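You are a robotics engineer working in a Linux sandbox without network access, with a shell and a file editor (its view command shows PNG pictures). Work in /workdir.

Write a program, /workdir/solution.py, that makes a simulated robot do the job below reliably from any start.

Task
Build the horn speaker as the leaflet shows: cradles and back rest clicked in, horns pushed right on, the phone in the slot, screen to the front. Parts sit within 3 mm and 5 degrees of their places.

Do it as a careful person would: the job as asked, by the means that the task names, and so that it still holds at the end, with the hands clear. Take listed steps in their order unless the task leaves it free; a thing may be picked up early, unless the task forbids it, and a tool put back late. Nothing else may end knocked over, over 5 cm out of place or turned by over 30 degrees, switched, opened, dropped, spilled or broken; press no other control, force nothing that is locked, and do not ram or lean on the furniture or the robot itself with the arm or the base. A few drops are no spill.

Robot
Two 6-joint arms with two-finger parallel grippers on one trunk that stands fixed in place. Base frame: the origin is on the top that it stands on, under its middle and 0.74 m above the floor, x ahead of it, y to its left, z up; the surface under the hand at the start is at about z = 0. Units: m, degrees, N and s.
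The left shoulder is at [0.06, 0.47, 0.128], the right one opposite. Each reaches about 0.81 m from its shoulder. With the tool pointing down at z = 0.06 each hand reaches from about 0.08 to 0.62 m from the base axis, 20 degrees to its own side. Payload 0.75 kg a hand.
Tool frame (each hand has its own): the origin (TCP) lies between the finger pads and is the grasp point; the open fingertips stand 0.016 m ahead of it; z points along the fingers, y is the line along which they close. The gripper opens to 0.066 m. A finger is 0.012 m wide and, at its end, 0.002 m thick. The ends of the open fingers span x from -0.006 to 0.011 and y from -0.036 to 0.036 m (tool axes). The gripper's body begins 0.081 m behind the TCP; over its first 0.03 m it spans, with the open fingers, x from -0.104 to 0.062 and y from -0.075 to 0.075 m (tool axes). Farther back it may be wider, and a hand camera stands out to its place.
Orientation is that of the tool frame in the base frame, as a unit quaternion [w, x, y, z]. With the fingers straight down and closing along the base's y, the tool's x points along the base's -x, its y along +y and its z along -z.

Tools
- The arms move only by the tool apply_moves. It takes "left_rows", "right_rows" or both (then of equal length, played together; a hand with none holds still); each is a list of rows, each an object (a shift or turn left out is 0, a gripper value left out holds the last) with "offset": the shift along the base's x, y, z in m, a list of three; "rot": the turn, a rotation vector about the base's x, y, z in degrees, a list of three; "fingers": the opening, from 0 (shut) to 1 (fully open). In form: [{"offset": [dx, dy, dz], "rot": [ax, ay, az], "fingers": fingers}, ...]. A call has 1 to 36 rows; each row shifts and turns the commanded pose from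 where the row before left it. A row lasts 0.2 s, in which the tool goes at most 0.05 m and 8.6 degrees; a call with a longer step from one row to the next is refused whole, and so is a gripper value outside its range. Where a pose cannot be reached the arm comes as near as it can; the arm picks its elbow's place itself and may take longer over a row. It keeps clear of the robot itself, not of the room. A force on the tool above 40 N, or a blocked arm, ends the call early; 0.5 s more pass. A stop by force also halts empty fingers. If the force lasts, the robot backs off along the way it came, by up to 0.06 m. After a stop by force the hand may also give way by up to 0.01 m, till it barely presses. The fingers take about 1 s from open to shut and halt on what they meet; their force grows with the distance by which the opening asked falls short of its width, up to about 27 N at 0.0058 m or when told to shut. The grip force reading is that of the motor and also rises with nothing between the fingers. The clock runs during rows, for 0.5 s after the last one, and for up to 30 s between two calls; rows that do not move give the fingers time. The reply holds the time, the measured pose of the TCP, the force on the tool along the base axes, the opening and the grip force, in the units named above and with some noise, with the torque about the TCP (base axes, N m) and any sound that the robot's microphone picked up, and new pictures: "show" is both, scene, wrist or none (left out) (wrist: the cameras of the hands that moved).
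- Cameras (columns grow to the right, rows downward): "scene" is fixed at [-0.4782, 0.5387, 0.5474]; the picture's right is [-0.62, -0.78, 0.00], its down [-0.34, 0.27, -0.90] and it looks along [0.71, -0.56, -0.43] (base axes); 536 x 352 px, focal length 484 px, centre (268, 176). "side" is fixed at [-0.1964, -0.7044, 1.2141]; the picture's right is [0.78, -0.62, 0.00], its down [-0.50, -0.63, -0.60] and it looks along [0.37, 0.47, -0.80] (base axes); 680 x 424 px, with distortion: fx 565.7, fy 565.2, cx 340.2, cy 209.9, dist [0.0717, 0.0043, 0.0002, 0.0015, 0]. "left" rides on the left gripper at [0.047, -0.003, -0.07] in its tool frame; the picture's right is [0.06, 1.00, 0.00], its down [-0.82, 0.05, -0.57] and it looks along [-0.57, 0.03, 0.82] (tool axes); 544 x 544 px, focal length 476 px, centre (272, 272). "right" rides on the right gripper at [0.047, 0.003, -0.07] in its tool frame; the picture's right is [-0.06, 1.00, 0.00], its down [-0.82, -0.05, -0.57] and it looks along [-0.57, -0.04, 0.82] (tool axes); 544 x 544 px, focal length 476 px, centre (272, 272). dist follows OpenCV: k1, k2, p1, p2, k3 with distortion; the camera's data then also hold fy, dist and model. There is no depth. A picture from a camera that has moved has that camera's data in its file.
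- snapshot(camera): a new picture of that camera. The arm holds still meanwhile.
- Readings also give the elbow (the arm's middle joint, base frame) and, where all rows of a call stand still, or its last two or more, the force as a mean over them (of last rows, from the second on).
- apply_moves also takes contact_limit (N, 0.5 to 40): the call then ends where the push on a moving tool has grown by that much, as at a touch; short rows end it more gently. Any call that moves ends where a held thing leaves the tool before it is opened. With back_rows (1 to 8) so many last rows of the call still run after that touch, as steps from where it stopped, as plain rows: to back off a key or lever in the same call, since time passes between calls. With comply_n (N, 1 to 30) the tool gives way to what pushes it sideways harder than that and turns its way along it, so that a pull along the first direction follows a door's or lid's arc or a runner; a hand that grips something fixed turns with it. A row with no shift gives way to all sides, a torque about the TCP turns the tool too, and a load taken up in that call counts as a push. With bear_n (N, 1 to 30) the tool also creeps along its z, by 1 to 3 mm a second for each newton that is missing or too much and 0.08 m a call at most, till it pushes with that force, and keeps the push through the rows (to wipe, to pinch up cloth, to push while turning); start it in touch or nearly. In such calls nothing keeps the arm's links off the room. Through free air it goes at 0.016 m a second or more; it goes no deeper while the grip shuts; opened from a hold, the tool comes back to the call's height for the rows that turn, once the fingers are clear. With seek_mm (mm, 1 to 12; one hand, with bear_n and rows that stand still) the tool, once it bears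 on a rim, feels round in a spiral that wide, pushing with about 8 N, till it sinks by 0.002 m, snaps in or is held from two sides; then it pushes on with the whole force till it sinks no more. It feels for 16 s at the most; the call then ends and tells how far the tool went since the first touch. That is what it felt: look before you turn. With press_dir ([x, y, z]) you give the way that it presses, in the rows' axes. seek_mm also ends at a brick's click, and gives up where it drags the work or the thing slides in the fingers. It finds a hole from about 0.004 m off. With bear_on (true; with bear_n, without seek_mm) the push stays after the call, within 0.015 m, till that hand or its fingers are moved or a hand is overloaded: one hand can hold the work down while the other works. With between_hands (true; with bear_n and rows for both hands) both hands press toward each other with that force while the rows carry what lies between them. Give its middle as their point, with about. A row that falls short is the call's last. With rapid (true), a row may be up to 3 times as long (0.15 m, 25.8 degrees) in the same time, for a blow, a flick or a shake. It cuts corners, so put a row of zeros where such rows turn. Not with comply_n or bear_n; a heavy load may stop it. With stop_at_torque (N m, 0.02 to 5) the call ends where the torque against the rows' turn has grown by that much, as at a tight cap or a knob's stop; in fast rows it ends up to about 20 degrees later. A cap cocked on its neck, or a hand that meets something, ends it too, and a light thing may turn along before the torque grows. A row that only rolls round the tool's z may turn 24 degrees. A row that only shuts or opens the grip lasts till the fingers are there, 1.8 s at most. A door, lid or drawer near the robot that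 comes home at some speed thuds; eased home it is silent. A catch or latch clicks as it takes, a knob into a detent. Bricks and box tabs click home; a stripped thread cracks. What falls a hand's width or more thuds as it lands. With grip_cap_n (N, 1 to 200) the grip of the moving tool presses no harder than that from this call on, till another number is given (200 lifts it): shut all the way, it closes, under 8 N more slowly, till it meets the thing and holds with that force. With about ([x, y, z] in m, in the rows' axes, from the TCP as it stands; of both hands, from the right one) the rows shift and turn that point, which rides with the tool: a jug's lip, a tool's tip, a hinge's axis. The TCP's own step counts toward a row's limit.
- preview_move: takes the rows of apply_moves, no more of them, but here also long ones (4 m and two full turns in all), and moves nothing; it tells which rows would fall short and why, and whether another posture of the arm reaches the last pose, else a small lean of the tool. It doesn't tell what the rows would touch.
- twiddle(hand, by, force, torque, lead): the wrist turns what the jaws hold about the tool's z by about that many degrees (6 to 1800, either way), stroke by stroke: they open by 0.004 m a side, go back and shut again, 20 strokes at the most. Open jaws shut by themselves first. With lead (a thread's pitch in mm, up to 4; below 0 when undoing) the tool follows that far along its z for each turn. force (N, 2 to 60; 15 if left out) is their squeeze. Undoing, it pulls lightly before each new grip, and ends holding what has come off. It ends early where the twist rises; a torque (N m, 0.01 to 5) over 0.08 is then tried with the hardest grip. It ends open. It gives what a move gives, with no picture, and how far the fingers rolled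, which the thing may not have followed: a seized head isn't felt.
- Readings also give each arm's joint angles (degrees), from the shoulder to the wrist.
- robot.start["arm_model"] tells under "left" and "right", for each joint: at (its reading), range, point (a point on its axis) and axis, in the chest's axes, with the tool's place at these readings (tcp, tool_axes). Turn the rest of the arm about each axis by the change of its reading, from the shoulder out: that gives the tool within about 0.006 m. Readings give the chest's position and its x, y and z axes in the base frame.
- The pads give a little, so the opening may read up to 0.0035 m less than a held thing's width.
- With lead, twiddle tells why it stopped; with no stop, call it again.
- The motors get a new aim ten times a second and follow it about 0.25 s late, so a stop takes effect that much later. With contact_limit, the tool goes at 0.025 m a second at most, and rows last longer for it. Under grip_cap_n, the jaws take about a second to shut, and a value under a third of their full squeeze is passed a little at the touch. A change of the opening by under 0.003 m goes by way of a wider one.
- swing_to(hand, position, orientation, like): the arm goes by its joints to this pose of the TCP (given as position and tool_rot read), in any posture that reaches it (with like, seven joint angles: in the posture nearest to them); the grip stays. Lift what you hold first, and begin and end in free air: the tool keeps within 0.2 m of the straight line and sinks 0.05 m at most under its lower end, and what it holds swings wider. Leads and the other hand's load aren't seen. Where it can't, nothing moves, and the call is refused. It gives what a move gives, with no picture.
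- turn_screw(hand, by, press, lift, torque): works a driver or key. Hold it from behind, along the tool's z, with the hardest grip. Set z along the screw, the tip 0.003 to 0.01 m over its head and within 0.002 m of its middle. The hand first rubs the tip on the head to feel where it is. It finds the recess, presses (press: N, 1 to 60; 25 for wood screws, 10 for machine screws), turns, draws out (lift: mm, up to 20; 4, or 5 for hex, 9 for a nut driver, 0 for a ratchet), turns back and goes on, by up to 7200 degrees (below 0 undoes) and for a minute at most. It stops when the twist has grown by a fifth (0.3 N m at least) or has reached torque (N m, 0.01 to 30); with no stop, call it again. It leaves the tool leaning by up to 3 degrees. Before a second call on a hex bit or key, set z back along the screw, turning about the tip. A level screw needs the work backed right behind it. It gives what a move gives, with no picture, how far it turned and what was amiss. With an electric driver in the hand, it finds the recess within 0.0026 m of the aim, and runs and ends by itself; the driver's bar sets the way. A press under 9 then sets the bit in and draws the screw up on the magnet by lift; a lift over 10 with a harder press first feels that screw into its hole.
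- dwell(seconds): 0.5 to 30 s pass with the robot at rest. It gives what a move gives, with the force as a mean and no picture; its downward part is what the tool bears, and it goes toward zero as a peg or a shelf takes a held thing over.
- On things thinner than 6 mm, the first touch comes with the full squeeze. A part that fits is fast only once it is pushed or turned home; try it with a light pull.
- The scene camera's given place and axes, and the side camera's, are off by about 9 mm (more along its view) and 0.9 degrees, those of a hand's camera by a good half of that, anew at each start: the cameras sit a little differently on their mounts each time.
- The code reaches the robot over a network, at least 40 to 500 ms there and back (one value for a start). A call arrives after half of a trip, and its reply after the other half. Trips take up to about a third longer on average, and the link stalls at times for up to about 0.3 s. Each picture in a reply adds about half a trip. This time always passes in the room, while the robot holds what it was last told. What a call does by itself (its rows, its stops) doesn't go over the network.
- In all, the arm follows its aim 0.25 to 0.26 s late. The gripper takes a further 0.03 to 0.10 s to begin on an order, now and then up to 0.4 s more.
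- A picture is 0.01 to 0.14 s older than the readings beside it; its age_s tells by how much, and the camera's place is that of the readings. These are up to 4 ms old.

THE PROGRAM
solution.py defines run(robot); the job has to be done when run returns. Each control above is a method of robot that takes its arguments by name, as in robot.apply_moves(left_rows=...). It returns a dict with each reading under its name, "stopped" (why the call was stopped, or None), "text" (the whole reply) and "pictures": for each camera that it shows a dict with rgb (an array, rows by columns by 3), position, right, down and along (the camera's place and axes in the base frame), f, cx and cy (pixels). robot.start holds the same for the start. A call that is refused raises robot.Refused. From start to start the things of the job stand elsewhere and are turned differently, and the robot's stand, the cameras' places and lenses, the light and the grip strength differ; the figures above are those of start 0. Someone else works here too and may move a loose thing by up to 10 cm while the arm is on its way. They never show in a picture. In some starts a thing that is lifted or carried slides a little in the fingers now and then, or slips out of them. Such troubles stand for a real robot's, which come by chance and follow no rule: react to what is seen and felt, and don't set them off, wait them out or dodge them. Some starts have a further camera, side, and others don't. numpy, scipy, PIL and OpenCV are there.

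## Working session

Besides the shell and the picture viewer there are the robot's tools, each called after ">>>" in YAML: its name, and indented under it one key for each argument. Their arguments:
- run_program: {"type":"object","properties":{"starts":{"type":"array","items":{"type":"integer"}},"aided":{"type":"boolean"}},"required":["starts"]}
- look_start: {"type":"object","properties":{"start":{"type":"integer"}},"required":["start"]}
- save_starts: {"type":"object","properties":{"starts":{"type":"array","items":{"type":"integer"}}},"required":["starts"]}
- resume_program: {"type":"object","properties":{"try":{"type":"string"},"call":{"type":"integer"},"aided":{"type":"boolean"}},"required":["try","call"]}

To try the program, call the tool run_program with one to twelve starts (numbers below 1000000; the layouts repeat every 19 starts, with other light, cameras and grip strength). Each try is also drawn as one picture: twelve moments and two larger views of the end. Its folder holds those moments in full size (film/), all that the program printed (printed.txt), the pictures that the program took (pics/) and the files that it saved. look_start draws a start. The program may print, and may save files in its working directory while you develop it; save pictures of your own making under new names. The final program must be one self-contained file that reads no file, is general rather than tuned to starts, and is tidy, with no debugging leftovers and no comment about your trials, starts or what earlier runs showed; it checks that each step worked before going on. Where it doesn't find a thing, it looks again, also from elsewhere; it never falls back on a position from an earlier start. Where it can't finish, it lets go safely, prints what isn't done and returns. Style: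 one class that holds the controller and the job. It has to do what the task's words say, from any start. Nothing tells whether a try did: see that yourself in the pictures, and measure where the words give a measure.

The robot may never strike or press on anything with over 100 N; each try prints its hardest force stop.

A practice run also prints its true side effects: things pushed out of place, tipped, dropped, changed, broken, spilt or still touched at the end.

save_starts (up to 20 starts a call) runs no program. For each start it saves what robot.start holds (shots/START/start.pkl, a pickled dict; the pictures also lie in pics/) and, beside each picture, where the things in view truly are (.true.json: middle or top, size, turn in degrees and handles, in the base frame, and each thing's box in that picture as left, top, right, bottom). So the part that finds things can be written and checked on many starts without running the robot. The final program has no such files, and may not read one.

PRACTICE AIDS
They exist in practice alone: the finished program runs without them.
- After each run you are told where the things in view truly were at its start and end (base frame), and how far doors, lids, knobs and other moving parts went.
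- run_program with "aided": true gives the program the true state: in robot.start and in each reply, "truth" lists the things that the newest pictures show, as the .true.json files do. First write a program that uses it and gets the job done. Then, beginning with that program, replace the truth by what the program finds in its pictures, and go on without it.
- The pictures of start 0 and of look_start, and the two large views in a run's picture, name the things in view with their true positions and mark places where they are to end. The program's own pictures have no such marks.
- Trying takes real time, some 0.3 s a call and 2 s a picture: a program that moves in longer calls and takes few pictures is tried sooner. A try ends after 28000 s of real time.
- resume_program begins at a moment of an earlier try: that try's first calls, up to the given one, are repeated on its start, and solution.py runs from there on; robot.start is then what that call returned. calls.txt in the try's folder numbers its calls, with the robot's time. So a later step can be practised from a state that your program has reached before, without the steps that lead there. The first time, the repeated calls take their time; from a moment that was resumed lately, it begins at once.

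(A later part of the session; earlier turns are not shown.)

```bash
cd /workdir; cat src/d_control.py
```

```text
class SpeakerBuilder:
    """The controller of both arms, and the job. A step that can't be done raises RuntimeError."""

    def __init__(self, robot):
        self.robot = robot
        self.readings = robot.start
        self.random = np.random.default_rng(0)
        self.footing = shift(-180)  # the robot's frame in the board's
        self.at = {}  # poses of the things that no hand holds
        self.last_seen = {name: np.array([100.0, 100, 0]) for name in PLACES}  # where to look first for a lost part
        self.placed = []  # the parts that have been put on the base
        self.clicks = 0  # how many tabs have been heard to click in, and not to pop out again
        self.arms = {hand: self.new_arm(hand) for hand in HANDS}
        for hand, arm in self.arms.items():
            arm.aim = self.joints(hand)

    def new_arm(self, hand):
        start = self.robot.start
        build = start["arm_model"][hand]
        points = 1000 * np.array([build["point"][1], build["point"][3], build["point"][5], build["tcp"]])
        mount = inverse(self.read_tool(hand)) @ self.new_view(start["pictures"][hand], hand).pose
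        return SimpleNamespace(
            shoulder=points[0] + 1000 * np.array(start["chest position"]),
            lengths=np.linalg.norm(np.diff(points, axis=0), axis=1), mount=mount, band=DEAD_BAND.copy(),
            in_step=np.zeros(6, bool),  # whether each joint's aim is known; the robot shifts it in contact
            errors=np.zeros(len(ERROR_SPREAD)), doubt=np.diag(ERROR_SPREAD ** 2), part=None, grasp=None)

    # ------------------------------------------------------------------------ where the arms are

    def read_tool(self, hand):
        pose = shift(*1000 * np.array(self.readings[hand + "_position"]))
        pose[:3, :3] = Rotation.from_quat(np.roll(self.readings[hand + "_tool_rot"], -1)).as_matrix()
        return pose

    def joints(self, hand):
        return arm_joints(self.arms[hand], self.read_tool(hand))

    def opening(self, hand):
        return 1000 * self.readings[hand + "_opening"]

    def force(self, hand):
        reading = self.readings.get(hand + "_mean force", self.readings[hand + "_wrist_force"])
        return self.footing[:3, :3] @ reading

    def tool(self, hand, joints=None):
        """The tool's true pose, now or at the given joint angles."""
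        arm = self.arms[hand]
        chain = arm_chain(arm, self.joints(hand) if joints is None else joints)
        return self.footing @ nudged(chain.tool, error_rates(chain, chain.tool[:3, 3]) @ arm.errors)

    def solve(self, hand, tool, slack=0.0):
        """The joint angles for a true pose of the tool, or None where the arm can't take it."""
        arm = self.arms[hand]
        wanted = inverse(self.footing) @ tool
        joints = arm_joints(arm, wanted)
        for _ in range(3):
            chain = arm_chain(arm, joints)
            error = error_rates(chain, chain.tool[:3, 3]) @ arm.errors
            joints = arm_joints(arm, nudged(wanted, -error))
        inside = (joints > JOINT_LOW - slack).all() and (joints < JOINT_HIGH + slack).all()
        return joints if inside else None

    def reachable(self, hand, tool):
        joints = self.solve(hand, tool, slack=6)
        if joints is None:
            raise RuntimeError(f"the {hand} arm can't reach")
        return joints

    def holder(self, name):
        return next((hand for hand, arm in self.arms.items() if arm.part == name), None)

    def pose_of(self, name):
        hand = self.holder(name)
        return self.tool(hand) @ self.arms[hand].grasp.grip if hand else self.at[name]

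    def set_pose(self, name, pose):
        hand = self.holder(name)
        if hand:
            self.arms[hand].grasp.grip = inverse(self.tool(hand)) @ pose
        else:
            self.at[name] = pose

    def arm_solids(self, hand, joints=None, opening=None, laden=True):
        """The models and poses of an arm and of what it holds."""
        arm = self.arms[hand]
        joints = self.joints(hand) if joints is None else joints
        tool = self.tool(hand, joints)
        solids = hand_solids(tool, self.opening(hand) if opening is None else opening)
        solids["forearm"] = (MODELS["link"], self.footing @ arm_chain(arm, joints).fore)
        if arm.part and laden:
            solids[arm.part] = (MODELS[KIND[arm.part]], tool @ arm.grasp.grip)
        return solids

    def things(self, without=()):
        return {name: (MODELS[KIND[name]], pose) for name, pose in self.at.items() if name not in without}

    def clearance(self, solids, obstacles, limit=20.0):
        least = min(carry(pose, shape.corners)[:, 2].min() for shape, pose in solids.values())
        for (shape, pose), (other, other_pose) in itertools.product(solids.values(), obstacles.values()):
            if least < -3:
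                break
            least = min(least, separation(shape, pose, other, other_pose, limit))
        return min(least, limit)

    # ------------------------------------------------------------------------------------ moving

    def play(self, hand, rows, **options):
        try:
            self.readings = self.robot.apply_moves(**{hand + "_rows": rows}, **options)
        except self.robot.Refused as refusal:
            raise RuntimeError(f"the robot refused a move ({refusal})") from refusal
        heard = str(self.readings.get("heard"))
        self.clicks += heard.count("snap") - heard.count("pop")

    def send(self, hand, aims, pace=35.0, fingers=None, rest=0, **options):
        """Leads the arm's aim through these joint angles; tells why it was stopped, if it was."""
        arm = self.arms[hand]
        aims, rows, passed = [arm.aim, *aims], [], [arm.aim]
        for start, end in zip(aims, aims[1:]):
            step = gap(arm_chain(arm, start).tool, arm_chain(arm, end).tool)
            distance, angle = sizes(step)
            count = int(max(distance / pace, angle / 7)) + 1
            rows += [{"offset": list(step[:3] / count / 1000), "rot": list(step[3:] / count)}] * count
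            passed += list(np.linspace(start, end, int(distance) + 2))
        rows += [{"offset": [0, 0, 0]}] * rest
        if fingers is not None:
            rows = [dict(row, fingers=min(fingers / FULL_OPENING, 1.0)) for row in rows]
        arm.aim = aims[-1]
        arm.in_step &= "bear_n" not in options
        for first in range(0, len(rows), 36):
            self.play(hand, rows[first:first + 36], **options)
            if self.readings["stopped"]:  # the aim is left on its way, as far along as the tool got
                got = self.read_tool(hand)
                arm.aim = min(passed, key=lambda aim: sum(sizes(gap(arm_chain(arm, aim).tool, got))))
                arm.in_step[:] = False
                break
        if arm.part and self.opening(hand) < max(arm.grasp.width - 8, 1.5):
            name, self.last_seen[arm.part], arm.part = arm.part, self.tool(hand)[:3, 3], None
            raise RuntimeError(f"the {name} slipped out of the fingers")
        return self.readings["stopped"]

    def drive(self, hand, path, **options):
        """Takes the arm through free air along a path of joint angles, leading each joint by its dead band."""
        arm = self.arms[hand]
        start = self.joints(hand)
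        reach = np.linalg.norm((arm_chain(arm, path[-1]).pivots[4] - arm.shoulder)[:2])
        band = arm.band * (1, 0.6 + reach / 600, 1, 1, 1, 1)  # the shoulder's friction grows with its load
        lead = first_lead = np.clip(arm.aim - start, -band - 0.3, band + 0.3)
        arm.aim = start + lead
        place, aims = start, []
        for joints in path:
            moves = np.abs(joints - place) > 0.04
            lead = np.where(moves, np.sign(joints - place) * band, lead)
            place = np.where(moves, joints, place)
            aims.append(place + lead)
        stopped = self.send(hand, aims, **options)
        if not stopped:
            end, far = self.joints(hand), np.abs(place - start) > 4
            reversed_ = (np.abs(lead - first_lead) > 1.2 * band) & ~far & arm.in_step
            short = np.clip((place - end) * np.sign(lead), -0.3, 0.3)
            arm.band = np.clip(arm.band + 0.12 * short * reversed_, 0.7 * DEAD_BAND, 2.5 * DEAD_BAND)
            trailing = ((end - start) * np.sign(lead) > 0.1) | far
            arm.aim = arm.aim + (end + np.sign(lead) * band - arm.aim) * trailing * np.where(arm.in_step, 0.5, 0.9)
            arm.in_step |= trailing
        return stopped

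    def glide(self, hand, tool, pace=12.0, **options):
        """Takes the tool straight to a pose."""
        start = self.tool(hand)
        step = gap(start, tool)
        distance, angle = sizes(step)
        count = int(max(distance / 8, angle / 4)) + 1
        path = [self.reachable(hand, nudged(start, step * (i + 1) / count)) for i in range(count)]
        return self.drive(hand, path, pace=pace, **options)

    def settle(self, hand, tool, within):
        """Corrects the tool's pose until the fingertips lie about as near to their place as asked."""
        for _ in range(2):
            if max(sizes(gap(self.tool(hand) @ PINCH, tool @ PINCH))) > within:
                self.glide(hand, tool)

    def grip(self, hand, opening):
        self.send(hand, [], fingers=opening, rest=2)

    def plan(self, hand, goal):
        """A path of joint angles to the goal that keeps the arm and its load clear, or None."""
        start = self.joints(hand)
        obstacles = {**self.things(), **self.arm_solids(OTHER[hand])}
        ends = [(joints, self.tool(hand, joints), self.clearance(self.arm_solids(hand, joints), obstacles))
                for joints in (start, goal)]

        def leg(a, b):
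            count = int(max(np.abs(b - a)[:3].max() / 2.5, np.abs(b - a).max() / 6) + 0.98)
            return [a + (b - a) * (i + 1) / count for i in range(count)]

        def free(joints):
            needed = min([15.0] + [room - 1.5 + 0.7 * np.abs(joints - end).max() for end, _, room in ends])
            return self.clearance(self.arm_solids(hand, joints), obstacles, 16) >= needed

        def raised(pose, height):
            for pull in (0, 0.1, 0.2):
                towards = carry(self.footing, self.arms[hand].shoulder)[:2] - pose[:2, 3]
                joints = self.solve(hand, shift(*pull * towards, max(0, height - pose[2, 3])) @ pose)
                if joints is not None:
                    return joints
            return None

        def detours():
            yield []
            for attempt in range(80):
                height, back = 140 + 50 * (attempt % 4), 60 * (attempt // 4 % 2)
                first, last = (pose @ shift(z=-back) for _, pose, _ in ends)
                middle = (start + goal) / 2 + self.random.normal(0, (20, 15, 15, 10, 15, 15)) - (0, 15, 0, 0, 0, 0)
                yield [raised(first, 0), raised(first, height),
                       np.clip(middle, JOINT_LOW, JOINT_HIGH) if attempt >= 8 else None,
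                       raised(last, height), raised(last, 0)]

        for detour in detours():
            stops = [start] + [joints for joints in detour if joints is not None] + [goal]
            path = [joints for a, b in zip(stops, stops[1:]) for joints in leg(a, b)] or [goal]
            if all(free(path[i]) for i in self.random.permutation(len(path))):
                return path
        return None

    def travel(self, hand, goal, **options):
        """Takes the arm to joint angles, round whatever is in the way."""
        path = self.plan(hand, goal)
        if path is None:
            raise RuntimeError(f"the {hand} arm finds no free way")
        stopped = self.drive(hand, path, **options)
        if stopped:
            raise RuntimeError(f"the {hand} arm was stopped on its way: {stopped}")

    def park(self, hand):
        home = arm_joints(self.arms[hand], shift(230, SIDE[hand] * 360, 250) @ pointing(-SIDE[hand] * 45))
        if np.abs(home - self.joints(hand)).max() > 5:
            self.travel(hand, home)

    def swing(self, hand, point, move):
        """The turn of the wrist alone that moves a point sideways; the wrist has little friction."""
        chain = arm_chain(self.arms[hand], self.joints(hand))
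        lever = carry(inverse(self.footing), point) - chain.pivots[4]
        spin = np.cross(lever, move @ self.footing[:3, :3]) / (lever @ lever) / RAD
        return np.r_[0, 0, 0, np.linalg.solve(chain.axes[3:].T, spin)]

    def flex(self, hand, point, force):
        """How far the aim has to lie beyond the joints for a point to push with a force."""
        rates = jacobian(arm_chain(self.arms[hand], self.joints(hand)), carry(inverse(self.footing), point))[:3]
        return (force @ self.footing[:3, :3]) @ rates / RAD / STIFFNESS

    def rub(self, hand, changes, newtons, pace=0.7, rest=2):
        """Leads the aim through these changes of the joints while the tool bears down."""
        aims = [self.arms[hand].aim + change for change in changes]
        self.send(hand, aims, pace=pace, rest=rest, bear_n=newtons, press_dir=list(DOWN))

    def relax(self, hand):
        """Gives way until the tool no longer presses on anything."""
        for _ in range(4):
            self.send(hand, [], rest=3)
            if np.linalg.norm(self.force(hand)) < 3:
                break
            change = self.flex(hand, self.tool(hand)[:3, 3], 0.7 * self.force(hand))
            self.send(hand, [self.arms[hand].aim + change], pace=4)
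        self.arms[hand].aim = self.joints(hand)
```

```bash
cd /workdir; cat src/e_seeing.py src/f_finding.py
```

```text
    # ------------------------------------------------------------------------------------ seeing

    def new_view(self, picture, hand):
        pose = shift(*1000 * np.array(picture["position"]))
        pose[:3, :3] = Rotation.from_matrix(np.array([picture[k] for k in ("right", "down", "along")]).T).as_matrix()
        return SimpleNamespace(
            hand=hand, pose=pose, focal=picture["f"], centre=np.array([picture["cx"], picture["cy"]]) - 0.5,
            image=cv2.GaussianBlur(picture["rgb"].astype(np.float32), (0, 0), 0.7),
            size=np.array(picture["rgb"].shape[1::-1]))

    def photograph(self, hand):
        """A picture from a hand's camera, with the camera's pose as far as the arm's is known."""
        self.play(hand, [{"offset": [0, 0, 0]}], show="wrist")
        view = self.new_view(self.readings["pictures"][hand], hand)
        view.joints = {each: self.joints(each) for each in HANDS}
        view.openings = {each: self.opening(each) for each in HANDS}
        self.expect(view)
        return view

    def camera_rates(self, view):
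        arm = self.arms[view.hand]
        chain = arm_chain(arm, view.joints[view.hand])
        return np.kron(np.eye(2), self.footing[:3, :3]) @ error_rates(chain, (chain.tool @ arm.mount)[:3, 3])

    def camera(self, view):
        return self.tool(view.hand, view.joints[view.hand]) @ self.arms[view.hand].mount

    def expect(self, view):
        rates = self.camera_rates(view)
        view.pose = view.expected = self.camera(view)
        view.doubt = np.sqrt(np.diag(rates @ self.arms[view.hand].doubt @ rates.T)) + spread(0.5, 0.2)

    def learn(self, view):
        """Updates the arm's errors by where the camera was found to be."""
        arm, rates = self.arms[view.hand], self.camera_rates(view)
        noise = np.linalg.inv(view.information / 6 + np.diag(spread(50, 20) ** -2)) + np.diag(spread(0.3, 0.1) ** 2)
        gain = arm.doubt @ rates.T @ np.linalg.inv(rates @ arm.doubt @ rates.T + noise)
        arm.errors = arm.errors + gain @ gap(self.camera(view), view.pose)
        arm.doubt = arm.doubt - gain @ rates @ arm.doubt + np.diag(ERROR_DRIFT ** 2)

    def scene(self, view, poses=None):
        """All that is known to stand before a view; poses overrides where things are."""
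        tool, other = view.pose @ inverse(self.arms[view.hand].mount), OTHER[view.hand]
        scene = self.arm_solids(other, view.joints[other], view.openings[other], laden=False)
        own = hand_solids(tool, view.openings[view.hand])
        scene.update({"own " + name: own[name] for name in ("finger+", "finger-")})
        held = {arm.part: self.pose_of(arm.part) for arm in self.arms.values() if arm.part}
        for name, pose in {**self.at, **held, **(poses or {})}.items():
            hand = self.holder(name)
            if hand:  # the arm has crept since the picture was taken
                pose = self.tool(hand, view.joints[hand]) @ inverse(self.tool(hand)) @ pose
            scene[name] = (MODELS[KIND[name]], pose)
        return scene

    def landmarks(self):
        return [name for name in self.at if name not in ["stand", "leaflet", *self.placed]]

    def fit(self, views, guesses=None, doubts=None, radii=(8, 5, 3, 2, 2), cameras=True):
        """Fits the cameras' poses, and those of the guessed things, to the edges in the pictures.

        Gives for each guessed thing its pose, and the number and share of its edge points that match.
        """
        guesses = guesses or {}
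        poses, loose = dict(guesses), list(guesses)
        names = loose + [name for name in self.landmarks() if cameras and name not in loose]
        doubt = [doubts[name] for name in loose] + [view.doubt if cameras else spread(1e-3, 1e-3) for view in views]
        prior = np.concatenate(doubt) ** -2 * 4
        middles = [shift(*MODELS[KIND[name]].middle) for name in loose]
        for radius in radii:
            columns = []
            for v, view in enumerate(views):
                edges = visible_edges(view, self.scene(view, poses), names)
                offset, weight = match_edges(view, edges, radius)
                rate = np.zeros((len(offset), len(loose) + len(views), 6))
                rate[:, len(loose) + v] = -edge_rates(view, edges, view.pose[:3, 3])
                for k, name in enumerate(loose):
                    rate[:, k] = edge_rates(view, edges, (poses[name] @ middles[k])[:3, 3]) * (edges.owner == k)[:, None]
                columns.append((rate.reshape(len(offset), len(prior)), offset, weight, edges.owner, np.full(len(offset), v)))
            rates, offsets, weights, owners, sources = (np.concatenate(column) for column in zip(*columns))
            pull = [gap(poses[name] @ middle, guesses[name] @ middle) for name, middle in zip(loose, middles)]
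            pull += [gap(view.pose, view.expected) * cameras for view in views]
            step, information = robust_step(rates, offsets, weights, radius, prior, np.concatenate(pull))
            for k, name in enumerate(loose):
                poses[name] = nudged(poses[name] @ middles[k], step[6 * k:6 * k + 6]) @ inverse(middles[k])
            for k, view in enumerate(views if cameras else [], len(loose)):
                view.pose = nudged(view.pose, step[6 * k:6 * k + 6])
        matched = (weights > 0) & (np.abs(offsets - rates @ step) < 1)

        def tally(among):
            return matched[among].sum(), matched[among].sum() / max(among.sum(), 1)

        for v, view in enumerate(views if cameras else []):
            own = slice(6 * (len(loose) + v), 6 * (len(loose) + v + 1))
            steady = np.isin(owners, [k for k, name in enumerate(names) if name in self.landmarks()]) & (sources == v)
            count, view.share = tally(steady)
            view.found = count > 80 and view.share > 0.45
            view.information = information[own, own]
        return {name: SimpleNamespace(pose=poses[name], **dict(zip(("count", "share"), tally(owners == k))))
                for k, name in enumerate(loose)}

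    def locate(self, view):
        """Finds the camera's true pose from the known things that it shows; tells if they match."""
        doubt = view.doubt[3:].max()
        if doubt > 0.5:
            edges = visible_edges(view, self.scene(view), self.landmarks())
            reach = min(3 * doubt + 1, 8)
            swings, rolls = np.arange(-reach, reach, 0.5), np.arange(-(reach // 1.5), reach // 1.5 + 1) * 1.5
            poses = pose_grid(about_x=swings, about_y=swings, about_z=rolls) @ inverse(view.pose)
            view.pose = inverse(poses[template_scores(view, edges, poses).argmax()])
        self.fit([view], radii=(10, 7, 5, 3, 2, 2) if doubt > 0.5 else (6, 3, 2))
        if not view.found:
            view.pose = view.expected
        return view.found

    def look(self, hand):
        view = self.photograph(hand)
        self.locate(view)
        return view

    def trace(self, views, name, guess, pivot, reach, doubt):
        """Searches round a guessed pose, by moves of about reach at the pivot, for where a part's edges match."""
        edges = [visible_edges(view, self.scene(view, {name: guess}), [name]) for view in views]
        shown = [(view, edge, view.focal / np.linalg.norm(edge.points - view.pose[:3, 3], axis=1).mean())
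                 for view, edge in zip(views, edges) if len(edge.points)]
        steps, best = np.zeros((1, 6)), guess
        for part, blur in ((1, 1.8), (0.3, 1.1), (0.1, 0.6)) if shown else ():
            tries = np.repeat(steps, 3000 // len(steps), 0) + self.random.normal(0, part * reach, (3000, 6))
            steps = np.vstack([steps, tries])
            moves = pivot @ poses_from(steps) @ inverse(pivot)
            scores = sum(template_scores(view, edge, inverse(view.pose) @ moves, max(blur * scale, 1.5))
                         * np.sqrt(len(edge.points)) for view, edge, scale in shown)
            steps, best = steps[np.argsort(-scores)[:30]], moves[scores.argmax()] @ guess
        fits = [self.fit(views, {name: pose}, {name: 1.5 * doubt}, cameras=False)[name] for pose in (guess, best)]
        return max(fits, key=lambda found: found.count * found.share)

    def measure(self, views, name=None, wide=1.0, doubt=spread(2, 2)):
        """Updates the arms' errors and the poses of the speaker's parts; a named part is searched for more widely."""
        if not views:
            raise RuntimeError("there is no room for a camera")
        guesses = {each: self.pose_of(each) for each in ["base", *self.placed]}
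        doubts = {each: PLAY[KIND[each]] for each in guesses}
        found = self.fit(views, guesses, doubts)
        if name:
            guess, hand = self.pose_of(name), self.holder(name)
            pivot, reach = shift(*carry(guess, MODELS[KIND[name]].middle)), 2.5 * doubt
            if hand:
                slip = next((view.pose @ inverse(view.expected) for view in views if view.hand == hand), np.eye(4))
                guess, pivot, reach = slip @ guess, slip @ self.tool(hand) @ PINCH, spread((5, 0.7, 6), (0.7, 8, 0.7))
            guesses = {each: thing.pose for each, thing in found.items()}
            guesses[name], doubts[name] = self.trace(views, name, guess, pivot, wide * reach, doubt).pose, doubt
            found = self.fit(views, guesses, doubts, radii=(4, 3, 2))
        for view in views:
            if view.found:
                self.learn(view)
        for each, thing in found.items():
            thing.sure = thing.share > 0.45 and thing.count > 25
            if thing.sure:
                self.set_pose(each, thing.pose)
        return found

    def calibrate_mount(self, views):
        """Finds where the camera sits on its hand from the outline of the fingers in its pictures."""
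        arm = self.arms[views[0].hand]
        corners = np.array([(-23.8, 6.6, -50), (0.3, 0, 16), (10.3, 0, 16), (10.3, 1.5, 16), (19.4, 21.5, -30)])

        def outline(view, mount):
            points, across, half = [], [], view.openings[view.hand] / 2
            for side, (a, b, count) in itertools.product(BOTH, ((1, 0, 30), (1, 2, 10), (3, 4, 30))):
                end = corners[a] + (corners[b] - corners[a]) * (0.45 if count > 10 else 1)
                line = np.linspace(corners[a], end, count + 2)[1:-1] + (0, half, 0)
                pixels = project(view, carry(inverse(mount), line * (1, side, 1)))
                inner = project(view, carry(inverse(mount), (4, side * (half + 5), 2)))
                normal = (pixels[-1] - pixels[0])[::-1] * (-1, 1)
                normal *= np.sign(normal @ (pixels[0] - inner)) / np.linalg.norm(normal)
                points.append(line * (1, side, 1))
                across.append(np.tile(normal, (count, 1)))
            points = np.vstack(points)
            return SimpleNamespace(points=points, across=np.vstack(across), step=np.ones((len(points), 3)),
                                   pixels=project(view, carry(inverse(mount), points)))

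        across, along = np.arange(-12, 12.1, 1), np.arange(-20, 20.1, 2.5)
        poses = pose_grid(across, across, along) @ inverse(arm.mount)
        scores = sum(template_scores(view, outline(view, arm.mount), poses, blur=3) for view in views)
        mount = inverse(poses[scores.argmax()])
        for radius in (10, 6, 4, 3, 2, 2):
            rates, offsets, weights = [], [], []
            for view in views:
                edges = outline(view, mount)
                offset, weight = match_edges(view, edges, radius)
                rates.append(-edge_rates(SimpleNamespace(pose=mount, focal=view.focal), edges, mount[:3, 3]))
                offsets.append(offset)
                weights.append(weight * ((edges.pixels > 2) & (edges.pixels < view.size - 3)).all(1))
            step, _ = robust_step(np.vstack(rates), np.concatenate(offsets), np.concatenate(weights), radius,
                                  spread(5, 0.3) ** -2 * 4, gap(mount, arm.mount))
            mount = nudged(mount, step)
        arm.mount = mount

    def find_board(self, view):
        """Looks for the board all over the table; leaves the view's pose in the board's frame."""
        self.expect(view)
        seen_from = view.pose
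        edges = visible_edges(view, self.things(), ["base"])
        moves = pose_grid(np.arange(-100, 101, 5), np.arange(-160, 161, 5), about_z=np.arange(-24, 25, 4))
        scores = template_scores(view, edges, inverse(seen_from) @ moves, blur=3)
        for _ in range(4):
            best = moves[scores.argmax()]
            view.pose = view.expected = inverse(best) @ seen_from
            view.doubt = spread(20, 4)
            self.fit([view], radii=(14, 10, 7))
            view.expected, view.doubt = view.pose, spread(10, 1.5)
            if self.locate(view) and view.share > 0.55:
                return True
            scores[np.linalg.norm(moves[:, :3, 3] - best[:3, 3], axis=1) < 20] = 0
        return False

    def viewpoint(self, hand, focus, yaw, lean, distance, avoid=(), subject=()):
        """Joint angles from which the camera sees a point, as near to the wanted way as there is room."""
        arm = self.arms[hand]
        others = [self.arm_solids(OTHER[hand]), *avoid]
        obstacles = {**self.things(), **{(i, name): solid for i, solids in enumerate(others) for name, solid in solids.items()}}
        screen = {**self.things(subject), **{name: solid for name, solid in others[-1].items() if name not in subject}}
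        changes = itertools.product((0, -15, 15, -30, 30, -50, 50), (0, -10, 10, -20, 20, -35), (0, 35, 70, -25, 120))
        for d_yaw, d_lean, d_far in sorted(changes, key=lambda c: abs(c[0]) / 15 + abs(c[1]) / 10 + abs(c[2]) / 30):
            camera = pointing(yaw + d_yaw, lean + d_lean) @ arm.mount
            camera[:3, 3] = focus - (distance + d_far) * (camera[:3, 2] - 0.08 * camera[:3, 1])
            joints = self.solve(hand, camera @ inverse(arm.mount))
            if joints is None or self.clearance(self.arm_solids(hand, joints, FULL_OPENING), obstacles, 26) < 25:
                continue
            lens = SimpleNamespace(pose=camera, focal=500.0, centre=np.zeros(2))
            spot = carry(inverse(camera), focus)
            pixels = project(lens, spot) + [(0, 0), (30, 0), (-30, 0), (0, 30), (0, -30)]
            if (cast(lens, pixels, screen)[0] > spot[2] - 45).sum() >= 4:
                return joints
        return None

    def look_at(self, hand, focus, yaw, lean, distance, **options):
        """A located picture of a point, or None if there is no room for the camera."""
        joints = self.viewpoint(hand, np.array(focus, float), yaw, lean, distance, **options)
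        if joints is None:
            return None
        self.travel(hand, joints, fingers=FULL_OPENING)
        return self.look(hand)

    def survey(self):
        """Finds the board, and calibrates the cameras' mounts and the arms. Gives the pictures."""
        self.at = {}
        for hand in HANDS:
            self.park(hand)
        views = {hand: [] for hand in HANDS}
        for hand in HANDS:
            for y, z, yaw, opening in ((190, 230, -90, 30), (220, 250, -80, 48), (200, 240, -95, 66)):
                tool = shift(190, SIDE[hand] * y, z) @ pointing(SIDE[hand] * yaw) @ poses_from(self.random.normal(0, spread(5, 1), (1, 6)))[0]
                self.travel(hand, arm_joints(self.arms[hand], tool), fingers=opening, rest=3)
                views[hand].append(self.photograph(hand))
            self.calibrate_mount(views[hand])
        self.at = {"board": np.eye(4), "base": np.eye(4), **HOLDERS}
        firsts = [next(filter(self.find_board, views[hand][::-1]), None) for hand in HANDS]
        if not all(firsts):
            raise RuntimeError("the parts board isn't in sight")
        found, read = (np.array([pose[:2, 3] for pose in poses])
                       for poses in ([view.pose for view in firsts], map(self.camera, firsts)))
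        change = turn(z=(np.arctan2(*(found[0] - found[1])[::-1]) - np.arctan2(*(read[0] - read[1])[::-1])) / RAD)
        change[:2, 3] = found.mean(0) - change[:2, :2] @ read.mean(0)
        self.footing = self.at["stand"] = change @ self.footing
        for first in firsts:
            self.learn(first)
            for view in views[first.hand]:
                if view is not first:
                    self.expect(view)
                    if self.locate(view):
                        self.learn(view)
        return views["left"] + views["right"]

    # ----------------------------------------------------------------------------------- finding

    def lookouts(self, hand):
        """Pictures, one after another, of the table on a hand's side."""
        for focus, yaw, lean, distance in (((130, 250, 30), -20, -15, 330), ((130, 90, 40), -35, -10, 310),
                                           ((60, 200, 30), -110, -25, 330), ((60, 340, 30), -10, -25, 330),
                                           ((-70, 150, 20), -130, -20, 320), ((230, 330, 20), -30, -15, 300)):
            side = SIDE[hand]
            view = self.look_at(hand, np.array(focus) * (1, side, 1), side * yaw, lean, distance)
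            if view:
                self.measure([view])
                yield view

    def find_leaflet(self, views):
        shape = MODELS["leaflet"]
        del self.at["leaflet"]
        maps = [colour_map(view, self.scene(view)) for view in views]
        poses = pose_grid(np.arange(220, 381, 20), np.arange(-250, 251, 25), about_z=np.arange(-32, 33, 8))
        poses = evolve(maps, shape, poses, self.random, spread((15, 15, 0), (0, 0, 5)), 4, 4)
        fits = [self.fit(views, {"leaflet": pose}, {"leaflet": spread((10, 20, 0.01), (0.01, 0.01, 4))},
                         radii=(20, 14, 10, 7, 5, 3), cameras=False)["leaflet"] for pose in poses]
        self.at["leaflet"] = max(fits, key=lambda found: found.count).pose

    def judge(self, views, maps, name, poses):
        """Of these poses of a part and their look-alikes, the one that the pictures bear out best."""
        shape = MODELS[KIND[name]]

        def tried(pose):
            found = self.fit(views, {name: pose}, {name: spread(8, 8)}, radii=(10, 7, 5, 3, 2), cameras=False)[name]
            found.colour = colour_scores(maps, shape, found.pose[None], 600)[0]
            found.sure = found.share > 0.55 and found.count > 100 and found.colour > 0.05
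            found.merit = max(found.colour, 0.01) * found.share ** 2 * (carry(found.pose, shape.corners)[:, 2].min() > -4)
            return found

        best = max(map(tried, poses), key=lambda found: found.merit)
        return max([best, *(tried(best.pose @ flip) for flip in FLIPS[KIND[name]][1:])], key=lambda found: found.merit)

    def recognise(self, views, name):
        """Searches pictures for a part, anywhere and in any stance."""
        shape = MODELS[KIND[name]]
        self.at.pop(name, None)
        maps = [colour_map(view, self.scene(view)) for view in views]
        poses = evolve(maps, shape, proposals(maps, shape, self.random), self.random, spread(12, 15), 7, 30)
        return self.judge(views, maps, name, poses)

    def look_round(self, point, distance, subject):
        """Pictures of a point from two sides, by the hand that is nearer to it."""
        hand = "left" if carry(inverse(self.footing), point)[1] > 0 else "right"
        self.park(OTHER[hand])
        away = point - carry(self.footing, self.arms[hand].shoulder)
        yaw = np.arctan2(away[1], away[0]) / RAD
        views = [self.look_at(hand, point, yaw + change, -5, distance, subject=subject) for change in (-45, 45)]
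        views = [view for view in views if view]
        if views:
            self.measure(views)
        return views

    def hunt(self, name, views=()):
        """Finds a part that isn't where it was thought to be: near there first, then all over the table."""
        views, shape = list(views), MODELS[KIND[name]]
        self.at.pop(name, None)
        if not views:
            views = self.look_round(np.r_[self.last_seen[name][:2], 25], 330, [])
        further = itertools.chain(*map(self.lookouts, HANDS[::1 if self.last_seen[name][1] > 0 else -1]))
        while True:
            found = self.recognise(views, name) if views else None
            if found and found.colour > 0.05:
                self.at[name] = found.pose
                close = self.look_round(carry(found.pose, shape.middle), 230, [name])
                del self.at[name]
                views = views[-8:] + close
                found = self.recognise(views, name)
                self.note("hunt", name, carry(found.pose, shape.middle), found.pose[2, :3], "%.2f %.2f" % (found.share, found.colour), found.count)
                if found.sure and close:
                    self.at[name] = found.pose
                    return
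            more = list(itertools.islice(further, 2))
            if not more:
                raise RuntimeError(f"the {name} is nowhere to be seen")
            views = views[-8:] + more

    def take_stock(self):
        """Finds out where everything is."""
        views = self.survey()
        self.at["leaflet"] = shift(270)
        for hand in HANDS:
            self.park(OTHER[hand])
            views += itertools.islice(self.lookouts(hand), 3 if hand == "left" else 2)
        self.find_leaflet(views)
        missing = ["duct"]
        for name, pose in HOLDERS.items():
            found = self.fit(views, {name: pose}, {name: RESTING}, cameras=False)[name]
            self.note("stock", name, "%.2f" % found.share, gap(pose, found.pose))
            self.at[name] = found.pose
            if found.share < 0.5:
                missing.append(name)
                del self.at[name]
        for name in missing:
            found = self.recognise(views, name)
            self.note("found", name, carry(found.pose, MODELS[KIND[name]].middle), found.pose[2, :3], "%.2f %.2f" % (found.share, found.colour), found.count)
            if found.sure:
                self.at[name] = found.pose
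            else:
                self.hunt(name, views)
```

```bash
cd /workdir; cat src/g_handling.py
```

```text
    # ---------------------------------------------------------------------------- choosing a hold

    def strain(self, hand, tool):
        """How awkward a pose of the tool is for the arm; infinite where it can't be taken."""
        joints = self.solve(hand, tool) if tool[2, 2] < -0.3 else None
        if joints is None:
            return np.inf
        lean = np.arccos(np.clip(-tool[2, 2], -1, 1)) / RAD
        tight = np.minimum(joints - JOINT_LOW, JOINT_HIGH - joints)
        return (lean / 25) ** 2 + (np.clip(1 - tight / 25, 0, 1) ** 2).sum() * 3 + abs(joints[5]) / 200

    def holds(self, poses, grasps, hands=HANDS):
        """The ways in which the arms could hold a part at one of these poses, if there is room."""
        holds = [SimpleNamespace(hand=hand, pose=pose, grasp=grasp, opening=None,
                                 cost=grasp.cost + self.strain(hand, pose @ inverse(grasp.grip)))
                 for hand, pose, grasp in itertools.product(hands, poses, grasps)]
        return [hold for hold in holds if hold.cost < 15]

    def check_room(self, name, hold):
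        """Finds the opening with which the hand best fits round the part; the less room, the higher the cost."""
        if hold.opening is not None:
            return
        hand, width, tool = hold.hand, hold.grasp.width, hold.pose @ inverse(hold.grasp.grip)
        hold.opening, room = 0, 0
        joints, *ways = (self.solve(hand, pose) for pose in (tool, tool @ shift(z=-55), shift(z=50) @ tool))
        part = {name: (MODELS[KIND[name]], hold.pose)}
        if all(way is not None for way in ways) and self.clearance(hand_solids(tool, width + 3), part, 2) > 0.5:
            for opening in np.minimum(width + np.array([20, 14, 8]), FULL_OPENING):
                clear = self.clearance(self.arm_solids(hand, joints, opening, laden=False), self.things([name]), 8)
                room, hold.opening = max((room, hold.opening), (min(clear, (opening - width) / 2), opening))
                if clear >= 8:
                    break
        hold.cost += max(6 - room, 0) / 1.5 if room > 1 else np.inf

    def meeting(self, name, take, put):
        """A pose in the air at which one hand can take a part over from the other, or None."""
        holds = sorted((take, put), key=lambda hold: hold.hand)
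        left, right = (inverse(hold.grasp.grip) for hold in holds)
        if left[:3, 2] @ right[:3, 2] < -0.55:
            return None
        for backs in ((0, 0), (0, -25), (-25, 0)):
            hands = [hand_solids(shift(z=999) @ tool @ shift(z=back), min(hold.grasp.width + 16, FULL_OPENING))
                     for tool, back, hold in zip((left, right), backs, holds)]
            if self.clearance(*hands, 8) < 7:
                return None
        wrists = carry(left, (0, 0, -150)) - carry(right, (0, 0, -150))
        level = np.eye(4)
        level[:3, :3] = Rotation.align_vectors(
            [DOWN, (0, 1, 0)], [left[:3, 2] + right[:3, 2], wrists / np.linalg.norm(wrists)], (20, 1))[0].as_matrix()
        for yaw in (0, 20, -20, 40, -40):
            pose = self.footing @ shift(190, 0, 260) @ turn(z=yaw) @ level @ shift(*-MODELS[KIND[name]].middle)
            tools = [(hand, pose @ tool @ shift(z=back))
                     for hand, tool in zip(HANDS, (left, right)) for back in (0, -55)]
            if all(self.strain(hand, tool) < 10 for hand, tool in tools) and all(
                    self.clearance(self.arm_solids(hand, self.solve(hand, tool), laden=False), self.things([name])) > 15
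                    for hand, tool in tools):
                return pose
        return None

    def choose_route(self, name):
        """The best holds to take a part and to put it in its place, and where it changes hands, if it does."""
        grasps, hand = GRASPS[KIND[name]], self.holder(name)
        places = [self.at["base"] @ PLACES[name] @ alike for alike in ALIKE[KIND[name]]]
        if hand:
            grasp = self.arms[hand].grasp
            takes = [SimpleNamespace(hand=hand, grasp=grasp, opening=0, cost=0)]
            puts = self.holds(places, [grasp], [hand]) + self.holds(places, grasps, [OTHER[hand]])
        else:
            takes, puts = self.holds([self.at[name]], grasps), self.holds(places, grasps)

        def cost(take, put):
            return take.cost / 2 + put.cost + HAND_OVER_COST * (take.hand != put.hand)

        routes = [(cost(take, put), take, put) for take, put in itertools.product(takes, puts)
                  if take.hand != put.hand or take.grasp is put.grasp]
        best, least = None, np.inf
        for bound, take, put in sorted(routes, key=lambda route: route[0])[:30000]:
            if bound >= least:
                break
            for hold in (take, put):
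                if cost(take, put) < least:
                    self.check_room(name, hold)
            if cost(take, put) < least:
                meeting = None if take.hand == put.hand else self.meeting(name, take, put)
                if take.hand == put.hand or meeting is not None:
                    best, least = (take, put, meeting), cost(take, put)
        return best

    # ---------------------------------------------------------------------- taking and letting go

    def reach_for(self, name, hold, doubt=RESTING):
        """Brings the open hand up to a part and measures the part from there."""
        hand = hold.hand
        self.travel(hand, self.reachable(hand, self.pose_of(name) @ inverse(hold.grasp.grip) @ shift(z=-55)),
                    fingers=FULL_OPENING)
        giver = [self.photograph(OTHER[hand])] if self.holder(name) else []
        return self.measure([self.look(hand), *giver], name, doubt=doubt)[name]

    def take_hold(self, name, hold):
        hand, width = hold.hand, hold.grasp.width
        pose = self.pose_of(name)
        tool = shift(z=-hold.grasp.deeper) @ pose @ inverse(hold.grasp.grip)
        self.grip(hand, hold.opening)
        self.settle(hand, tool @ shift(z=-35), within=1.5)
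        for _ in range(3):
            if not self.glide(hand, tool, contact_limit=10):
                break
        else:
            raise RuntimeError(f"the {hand} hand met something on its way to the {name}")
        self.settle(hand, tool, within=1.2)
        self.grip(hand, 0)
        if not width - 4.5 < self.opening(hand) < width + 1.5:
            self.grip(hand, hold.opening)
            raise RuntimeError(f"the fingers missed the {name}")
        self.at.pop(name, None)
        self.arms[hand].part = name
        self.arms[hand].grasp = new_grasp(inverse(self.tool(hand)) @ pose, width)

    def pick(self, name, hold):
        """Makes sure that a part is still there, takes it and lifts it clear."""
        self.last_seen[name] = carry(hold.pose, MODELS[KIND[name]].middle)
        found = self.reach_for(name, hold)
        self.note("pick", "%.2f" % found.share, found.count, gap(hold.pose, found.pose))
        if not found.sure:
            del self.at[name]
            raise RuntimeError(f"the {name} isn't where it was")
        if max(sizes(gap(hold.pose, found.pose))) > 6:
            raise RuntimeError(f"the {name} has been moved")
        self.take_hold(name, hold)
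        if self.glide(hold.hand, shift(z=50) @ self.tool(hold.hand)):
            raise RuntimeError(f"the {name} didn't come up freely")

    def hand_over(self, name, put, meeting):
        """Passes a part to the other hand, which takes it as it has to be held at its place."""
        giver = OTHER[put.hand]
        self.park(put.hand)
        self.travel(giver, self.reachable(giver, meeting @ inverse(self.arms[giver].grasp.grip)))
        found = self.reach_for(name, put, spread(2, 2))
        self.note("meet", "%.2f" % found.share, found.count, gap(meeting, found.pose))
        if not found.sure:
            raise RuntimeError(f"it can't be made out how the {name} sits in the fingers")
        self.take_hold(name, SimpleNamespace(hand=put.hand, grasp=put.grasp, opening=put.grasp.width + 16))
        self.arms[giver].part = None
        self.grip(giver, self.arms[giver].grasp.width + 16)
        self.draw_back(giver)

    def open_hand(self, hand, opening):
        arm = self.arms[hand]
        self.relax(hand)
        self.at[arm.part], arm.part = self.pose_of(arm.part), None
        self.grip(hand, opening)

    def draw_back(self, hand):
        self.glide(hand, self.tool(hand) @ shift(z=-55))

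    def set_down(self, hand):
        """Lays what a hand holds on a free spot."""
        arm = self.arms[hand]
        name, shape, poses = arm.part, MODELS[KIND[arm.part]], []
        for stance, yaw, spot in itertools.product(stances(shape), range(0, 360, 45), FREE_SPOTS):
            pose = turn(z=yaw)
            pose[:3, :3] = pose[:3, :3] @ stance
            pose[:3, 3] = spot - np.r_[carry(pose, shape.middle)[:2], carry(pose, shape.corners)[:, 2].min() - 2]
            poses.append(pose)
        holds = self.holds(poses, [new_grasp(arm.grasp.grip, arm.grasp.width)], [hand])
        for hold in sorted(holds, key=lambda hold: hold.cost + carry(hold.pose, shape.middle)[2] / 10):
            if self.clearance({name: (shape, shift(z=4) @ hold.pose)}, self.things()) > 5:
                self.check_room(name, hold)
                if np.isfinite(hold.cost):
                    break
        else:
            raise RuntimeError(f"there is no room to lay the {name} down")
        self.park(OTHER[hand])
        self.travel(hand, self.reachable(hand, shift(z=50) @ hold.pose @ inverse(arm.grasp.grip)))
        self.bring(hand, hold.pose, contact_limit=6)
        self.open_hand(hand, hold.opening)
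        self.draw_back(hand)
        self.last_seen[name] = carry(self.at.pop(name), shape.middle)

    # ----------------------------------------------------------------------------------- fitting

    def bring(self, hand, pose, pace=12.0, **options):
        """Moves the held part straight to a pose."""
        return self.glide(hand, pose @ inverse(self.arms[hand].grasp.grip), pace, **options)

    def present(self, hand, hover, place):
        """Holds a part ready near its place and measures how it sits in the fingers, from several sides."""
        arm, watcher = self.arms[hand], OTHER[hand]
        name, shape = arm.part, MODELS[KIND[arm.part]]
        distance, angle = sizes(gap(self.pose_of(name), hover))
        if distance > 30 or angle > 25:
            self.park(watcher)
            self.travel(hand, self.reachable(hand, shift(z=25) @ hover @ inverse(arm.grasp.grip)))
        self.bring(hand, hover)
        placing = self.solve(hand, place @ inverse(arm.grasp.grip), slack=8)
        avoid = [self.arm_solids(hand, placing)] if placing is not None else []
        focus = carry(hover, shape.middle * (1, 1, 0.4))
        views = [self.look_at(watcher, focus, SIDE[hand] * yaw, 20, 210, avoid=avoid, subject=[name])
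                 for yaw in ((90,) if KIND[name] == "horn" else (130, 50))]
        views = [view for view in views if view] + [self.photograph(hand)]
        g0 = arm.grasp.grip
        found = self.measure(views, name)[name]
        if not found.sure or found.share < 0.55:
            found = self.measure(views, name, wide=2.5)[name]
        self.note("present", "%.2f" % found.share, found.count, gap(g0, arm.grasp.grip), np.array([v.share for v in views]))
        if not found.sure:
            raise RuntimeError(f"it can't be made out how the {name} sits in the fingers")

    def glance(self, hand):
        """Measures the held part again with both cameras from where they are."""
        self.measure([self.look(OTHER[hand]), self.photograph(hand)], self.arms[hand].part)

    def plug(self, hand, place):
        """Puts a tab into its slot, one corner first, and presses it till it clicks. Tells if it did."""
        name, grip, clicks = self.arms[hand].part, self.arms[hand].grasp.grip, self.clicks
        axis, half = TABS[KIND[name]]

        def tilted(way):
            return place @ shift(*(half - 3) * way) @ shift(z=8) @ turn(*np.cross((0, 0, 7), way)) @ shift(*-half * way)

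        def trouble(way):
            tool = tilted(way) @ inverse(grip)
            room = self.clearance(hand_solids(shift(z=-3) @ tool, self.opening(hand)), self.things(), 12)
            return self.strain(hand, shift(z=15) @ tool) - room

        way = min((np.eye(3)[axis], -np.eye(3)[axis]), key=trouble)
        along, up = place[:3, :3] @ way, place[:3, 2]
        across = np.cross(up, along)
        corner = shift(*half * way)
        mouth = place @ corner @ shift(z=8)

        def tip():
            return (self.pose_of(name) @ corner)[:3, 3]

        def offset():
            return np.array([along, across, up]) @ (tip() - mouth[:3, 3])

        def sweep(reach):
            return [self.swing(hand, tip(), across * (side * reach - offset()[1])) for side in (1, -1, 0)]

        for height, pace in ((15, 12), (8, 3), (2, 3)):
            self.bring(hand, shift(*height * up) @ tilted(way), pace)
        self.note("above", offset())
        self.rub(hand, [self.swing(hand, tip(), (-3 - offset()[0]) * along - offset()[1] * across)], 1, rest=6)
        for reach in (2.5, 3, 4, 5):
            self.note("touch", offset(), self.force(hand))
            if offset()[2] < -1.5 or offset()[0] > -0.5:
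                break
            self.rub(hand, sweep(reach), 1 if offset()[2] < 1.5 else 2)
        if offset()[2] > -1.5:
            return False
        pushed = 0
        while offset()[0] < -0.4 and pushed < 6:
            push = self.flex(hand, tip(), 2 * along)
            self.rub(hand, [push / 2] + [push + change for change in sweep(1)], 1, pace=1.2)
            pushed += 2
            self.note("push", offset(), self.force(hand), gap(place, self.pose_of(name))[3:])
        part = self.pose_of(name) @ corner
        upright = nudged(part, np.r_[0, 0, 0, gap(part, mouth)[3:]]) @ inverse(grip @ corner)
        change = self.reachable(hand, upright) - self.joints(hand)
        self.rub(hand, [change * (i + 1) / 8 for i in range(8)] + [change + side for side in sweep(1)], 2, pace=1.2)
        self.note("upright", gap(place, self.pose_of(name)), self.force(hand), self.clicks)
        if gap(place, self.pose_of(name))[2] > 6 and self.clicks <= clicks:
            return False
        self.rub(hand, [self.flex(hand, tip(), -pushed * along)], 3, pace=4)
        for newtons in (6, 10, 15):
            if self.clicks <= clicks:
                self.rub(hand, [], newtons, rest=8)
                self.note("press", gap(place, self.pose_of(name)), self.force(hand), self.clicks)
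        if self.clicks <= clicks:
            self.glance(hand)
        return self.clicks > clicks or abs(gap(place, self.pose_of(name))[2]) < 1.2

    def lower(self, hand, place, depth, across):
        """Lowers a part into its place, feeling across where it catches. Tells if it got there."""
        name = self.arms[hand].part

        def offset():
            return self.pose_of(name)[:3, 3] - place[:3, 3]

        def sink(height, **options):
            aside = offset()[:2] * (np.abs(offset()[:2]) < 0.9)  # the arm can't correct less than this
            self.bring(hand, shift(*aside, height) @ place, **options)

        for above in (14, 8, 3):
            sink(depth + above, pace=4)
        self.note("above", gap(place, self.pose_of(name)))
        reaches = [4, 3, 2]
        for _ in range(16):
            before = offset()[2]
            sink(max(before - (7 if before > depth - 3 else 12), -1), pace=2, contact_limit=5)
            self.note("slide", gap(place, self.pose_of(name)), self.force(hand), bool(self.readings["stopped"]), self.clicks)
            if offset()[2] < 1 or before - offset()[2] < 1.5:
                self.glance(hand)
                self.note("glance", gap(place, self.pose_of(name)))
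                if offset()[2] < 1.8 or not reaches:
                    break
                if self.force(hand)[2] > 2 or self.readings["stopped"] or offset()[2] > depth - 3:
                    reach, point = reaches.pop(), self.pose_of(name)[:3, 3]
                    self.rub(hand, [self.swing(hand, point, across * (side * reach - across @ offset()))
                                    for side in (1, -1, 0)], 2)
                    self.note("feel", gap(place, self.pose_of(name)), self.force(hand), self.clicks)
        return offset()[2] < 2.5

    def slide_on(self, hand, place):
        """Slides a horn over the end of the duct, watching that the duct stays. Tells if it went on."""
        name, depth = self.arms[hand].part, DEPTHS["horn"]

        def seat():
            return self.place_for(name, place, "duct")

        def offset():
            return (inverse(seat()) @ self.pose_of(name))[:3, 3]

        for out in (10, 5, 3, 3):
            self.bring(hand, seat() @ shift(-depth - out), pace=3)
            self.note("before", gap(seat(), self.pose_of(name)))
            if out == 3 and np.abs(offset()[1:]).max() < 1.1:
                break
        start = seat()
        for goal, lag in ((depth - 4, 2.5), (depth - 12, 5), (9, 6), (0.5, 7)):
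            self.bring(hand, start @ shift(-goal), pace=2)
            self.glance(hand)
            self.note("on", goal, gap(seat(), self.pose_of(name)), self.at["duct"][:3, 3], self.force(hand), self.clicks)
            if -offset()[0] > goal + lag + max(0, (inverse(start) @ place)[0, 3]):
                break
        return -offset()[0] < 14

    def note(self, *words):
        print("  ", *words)
```

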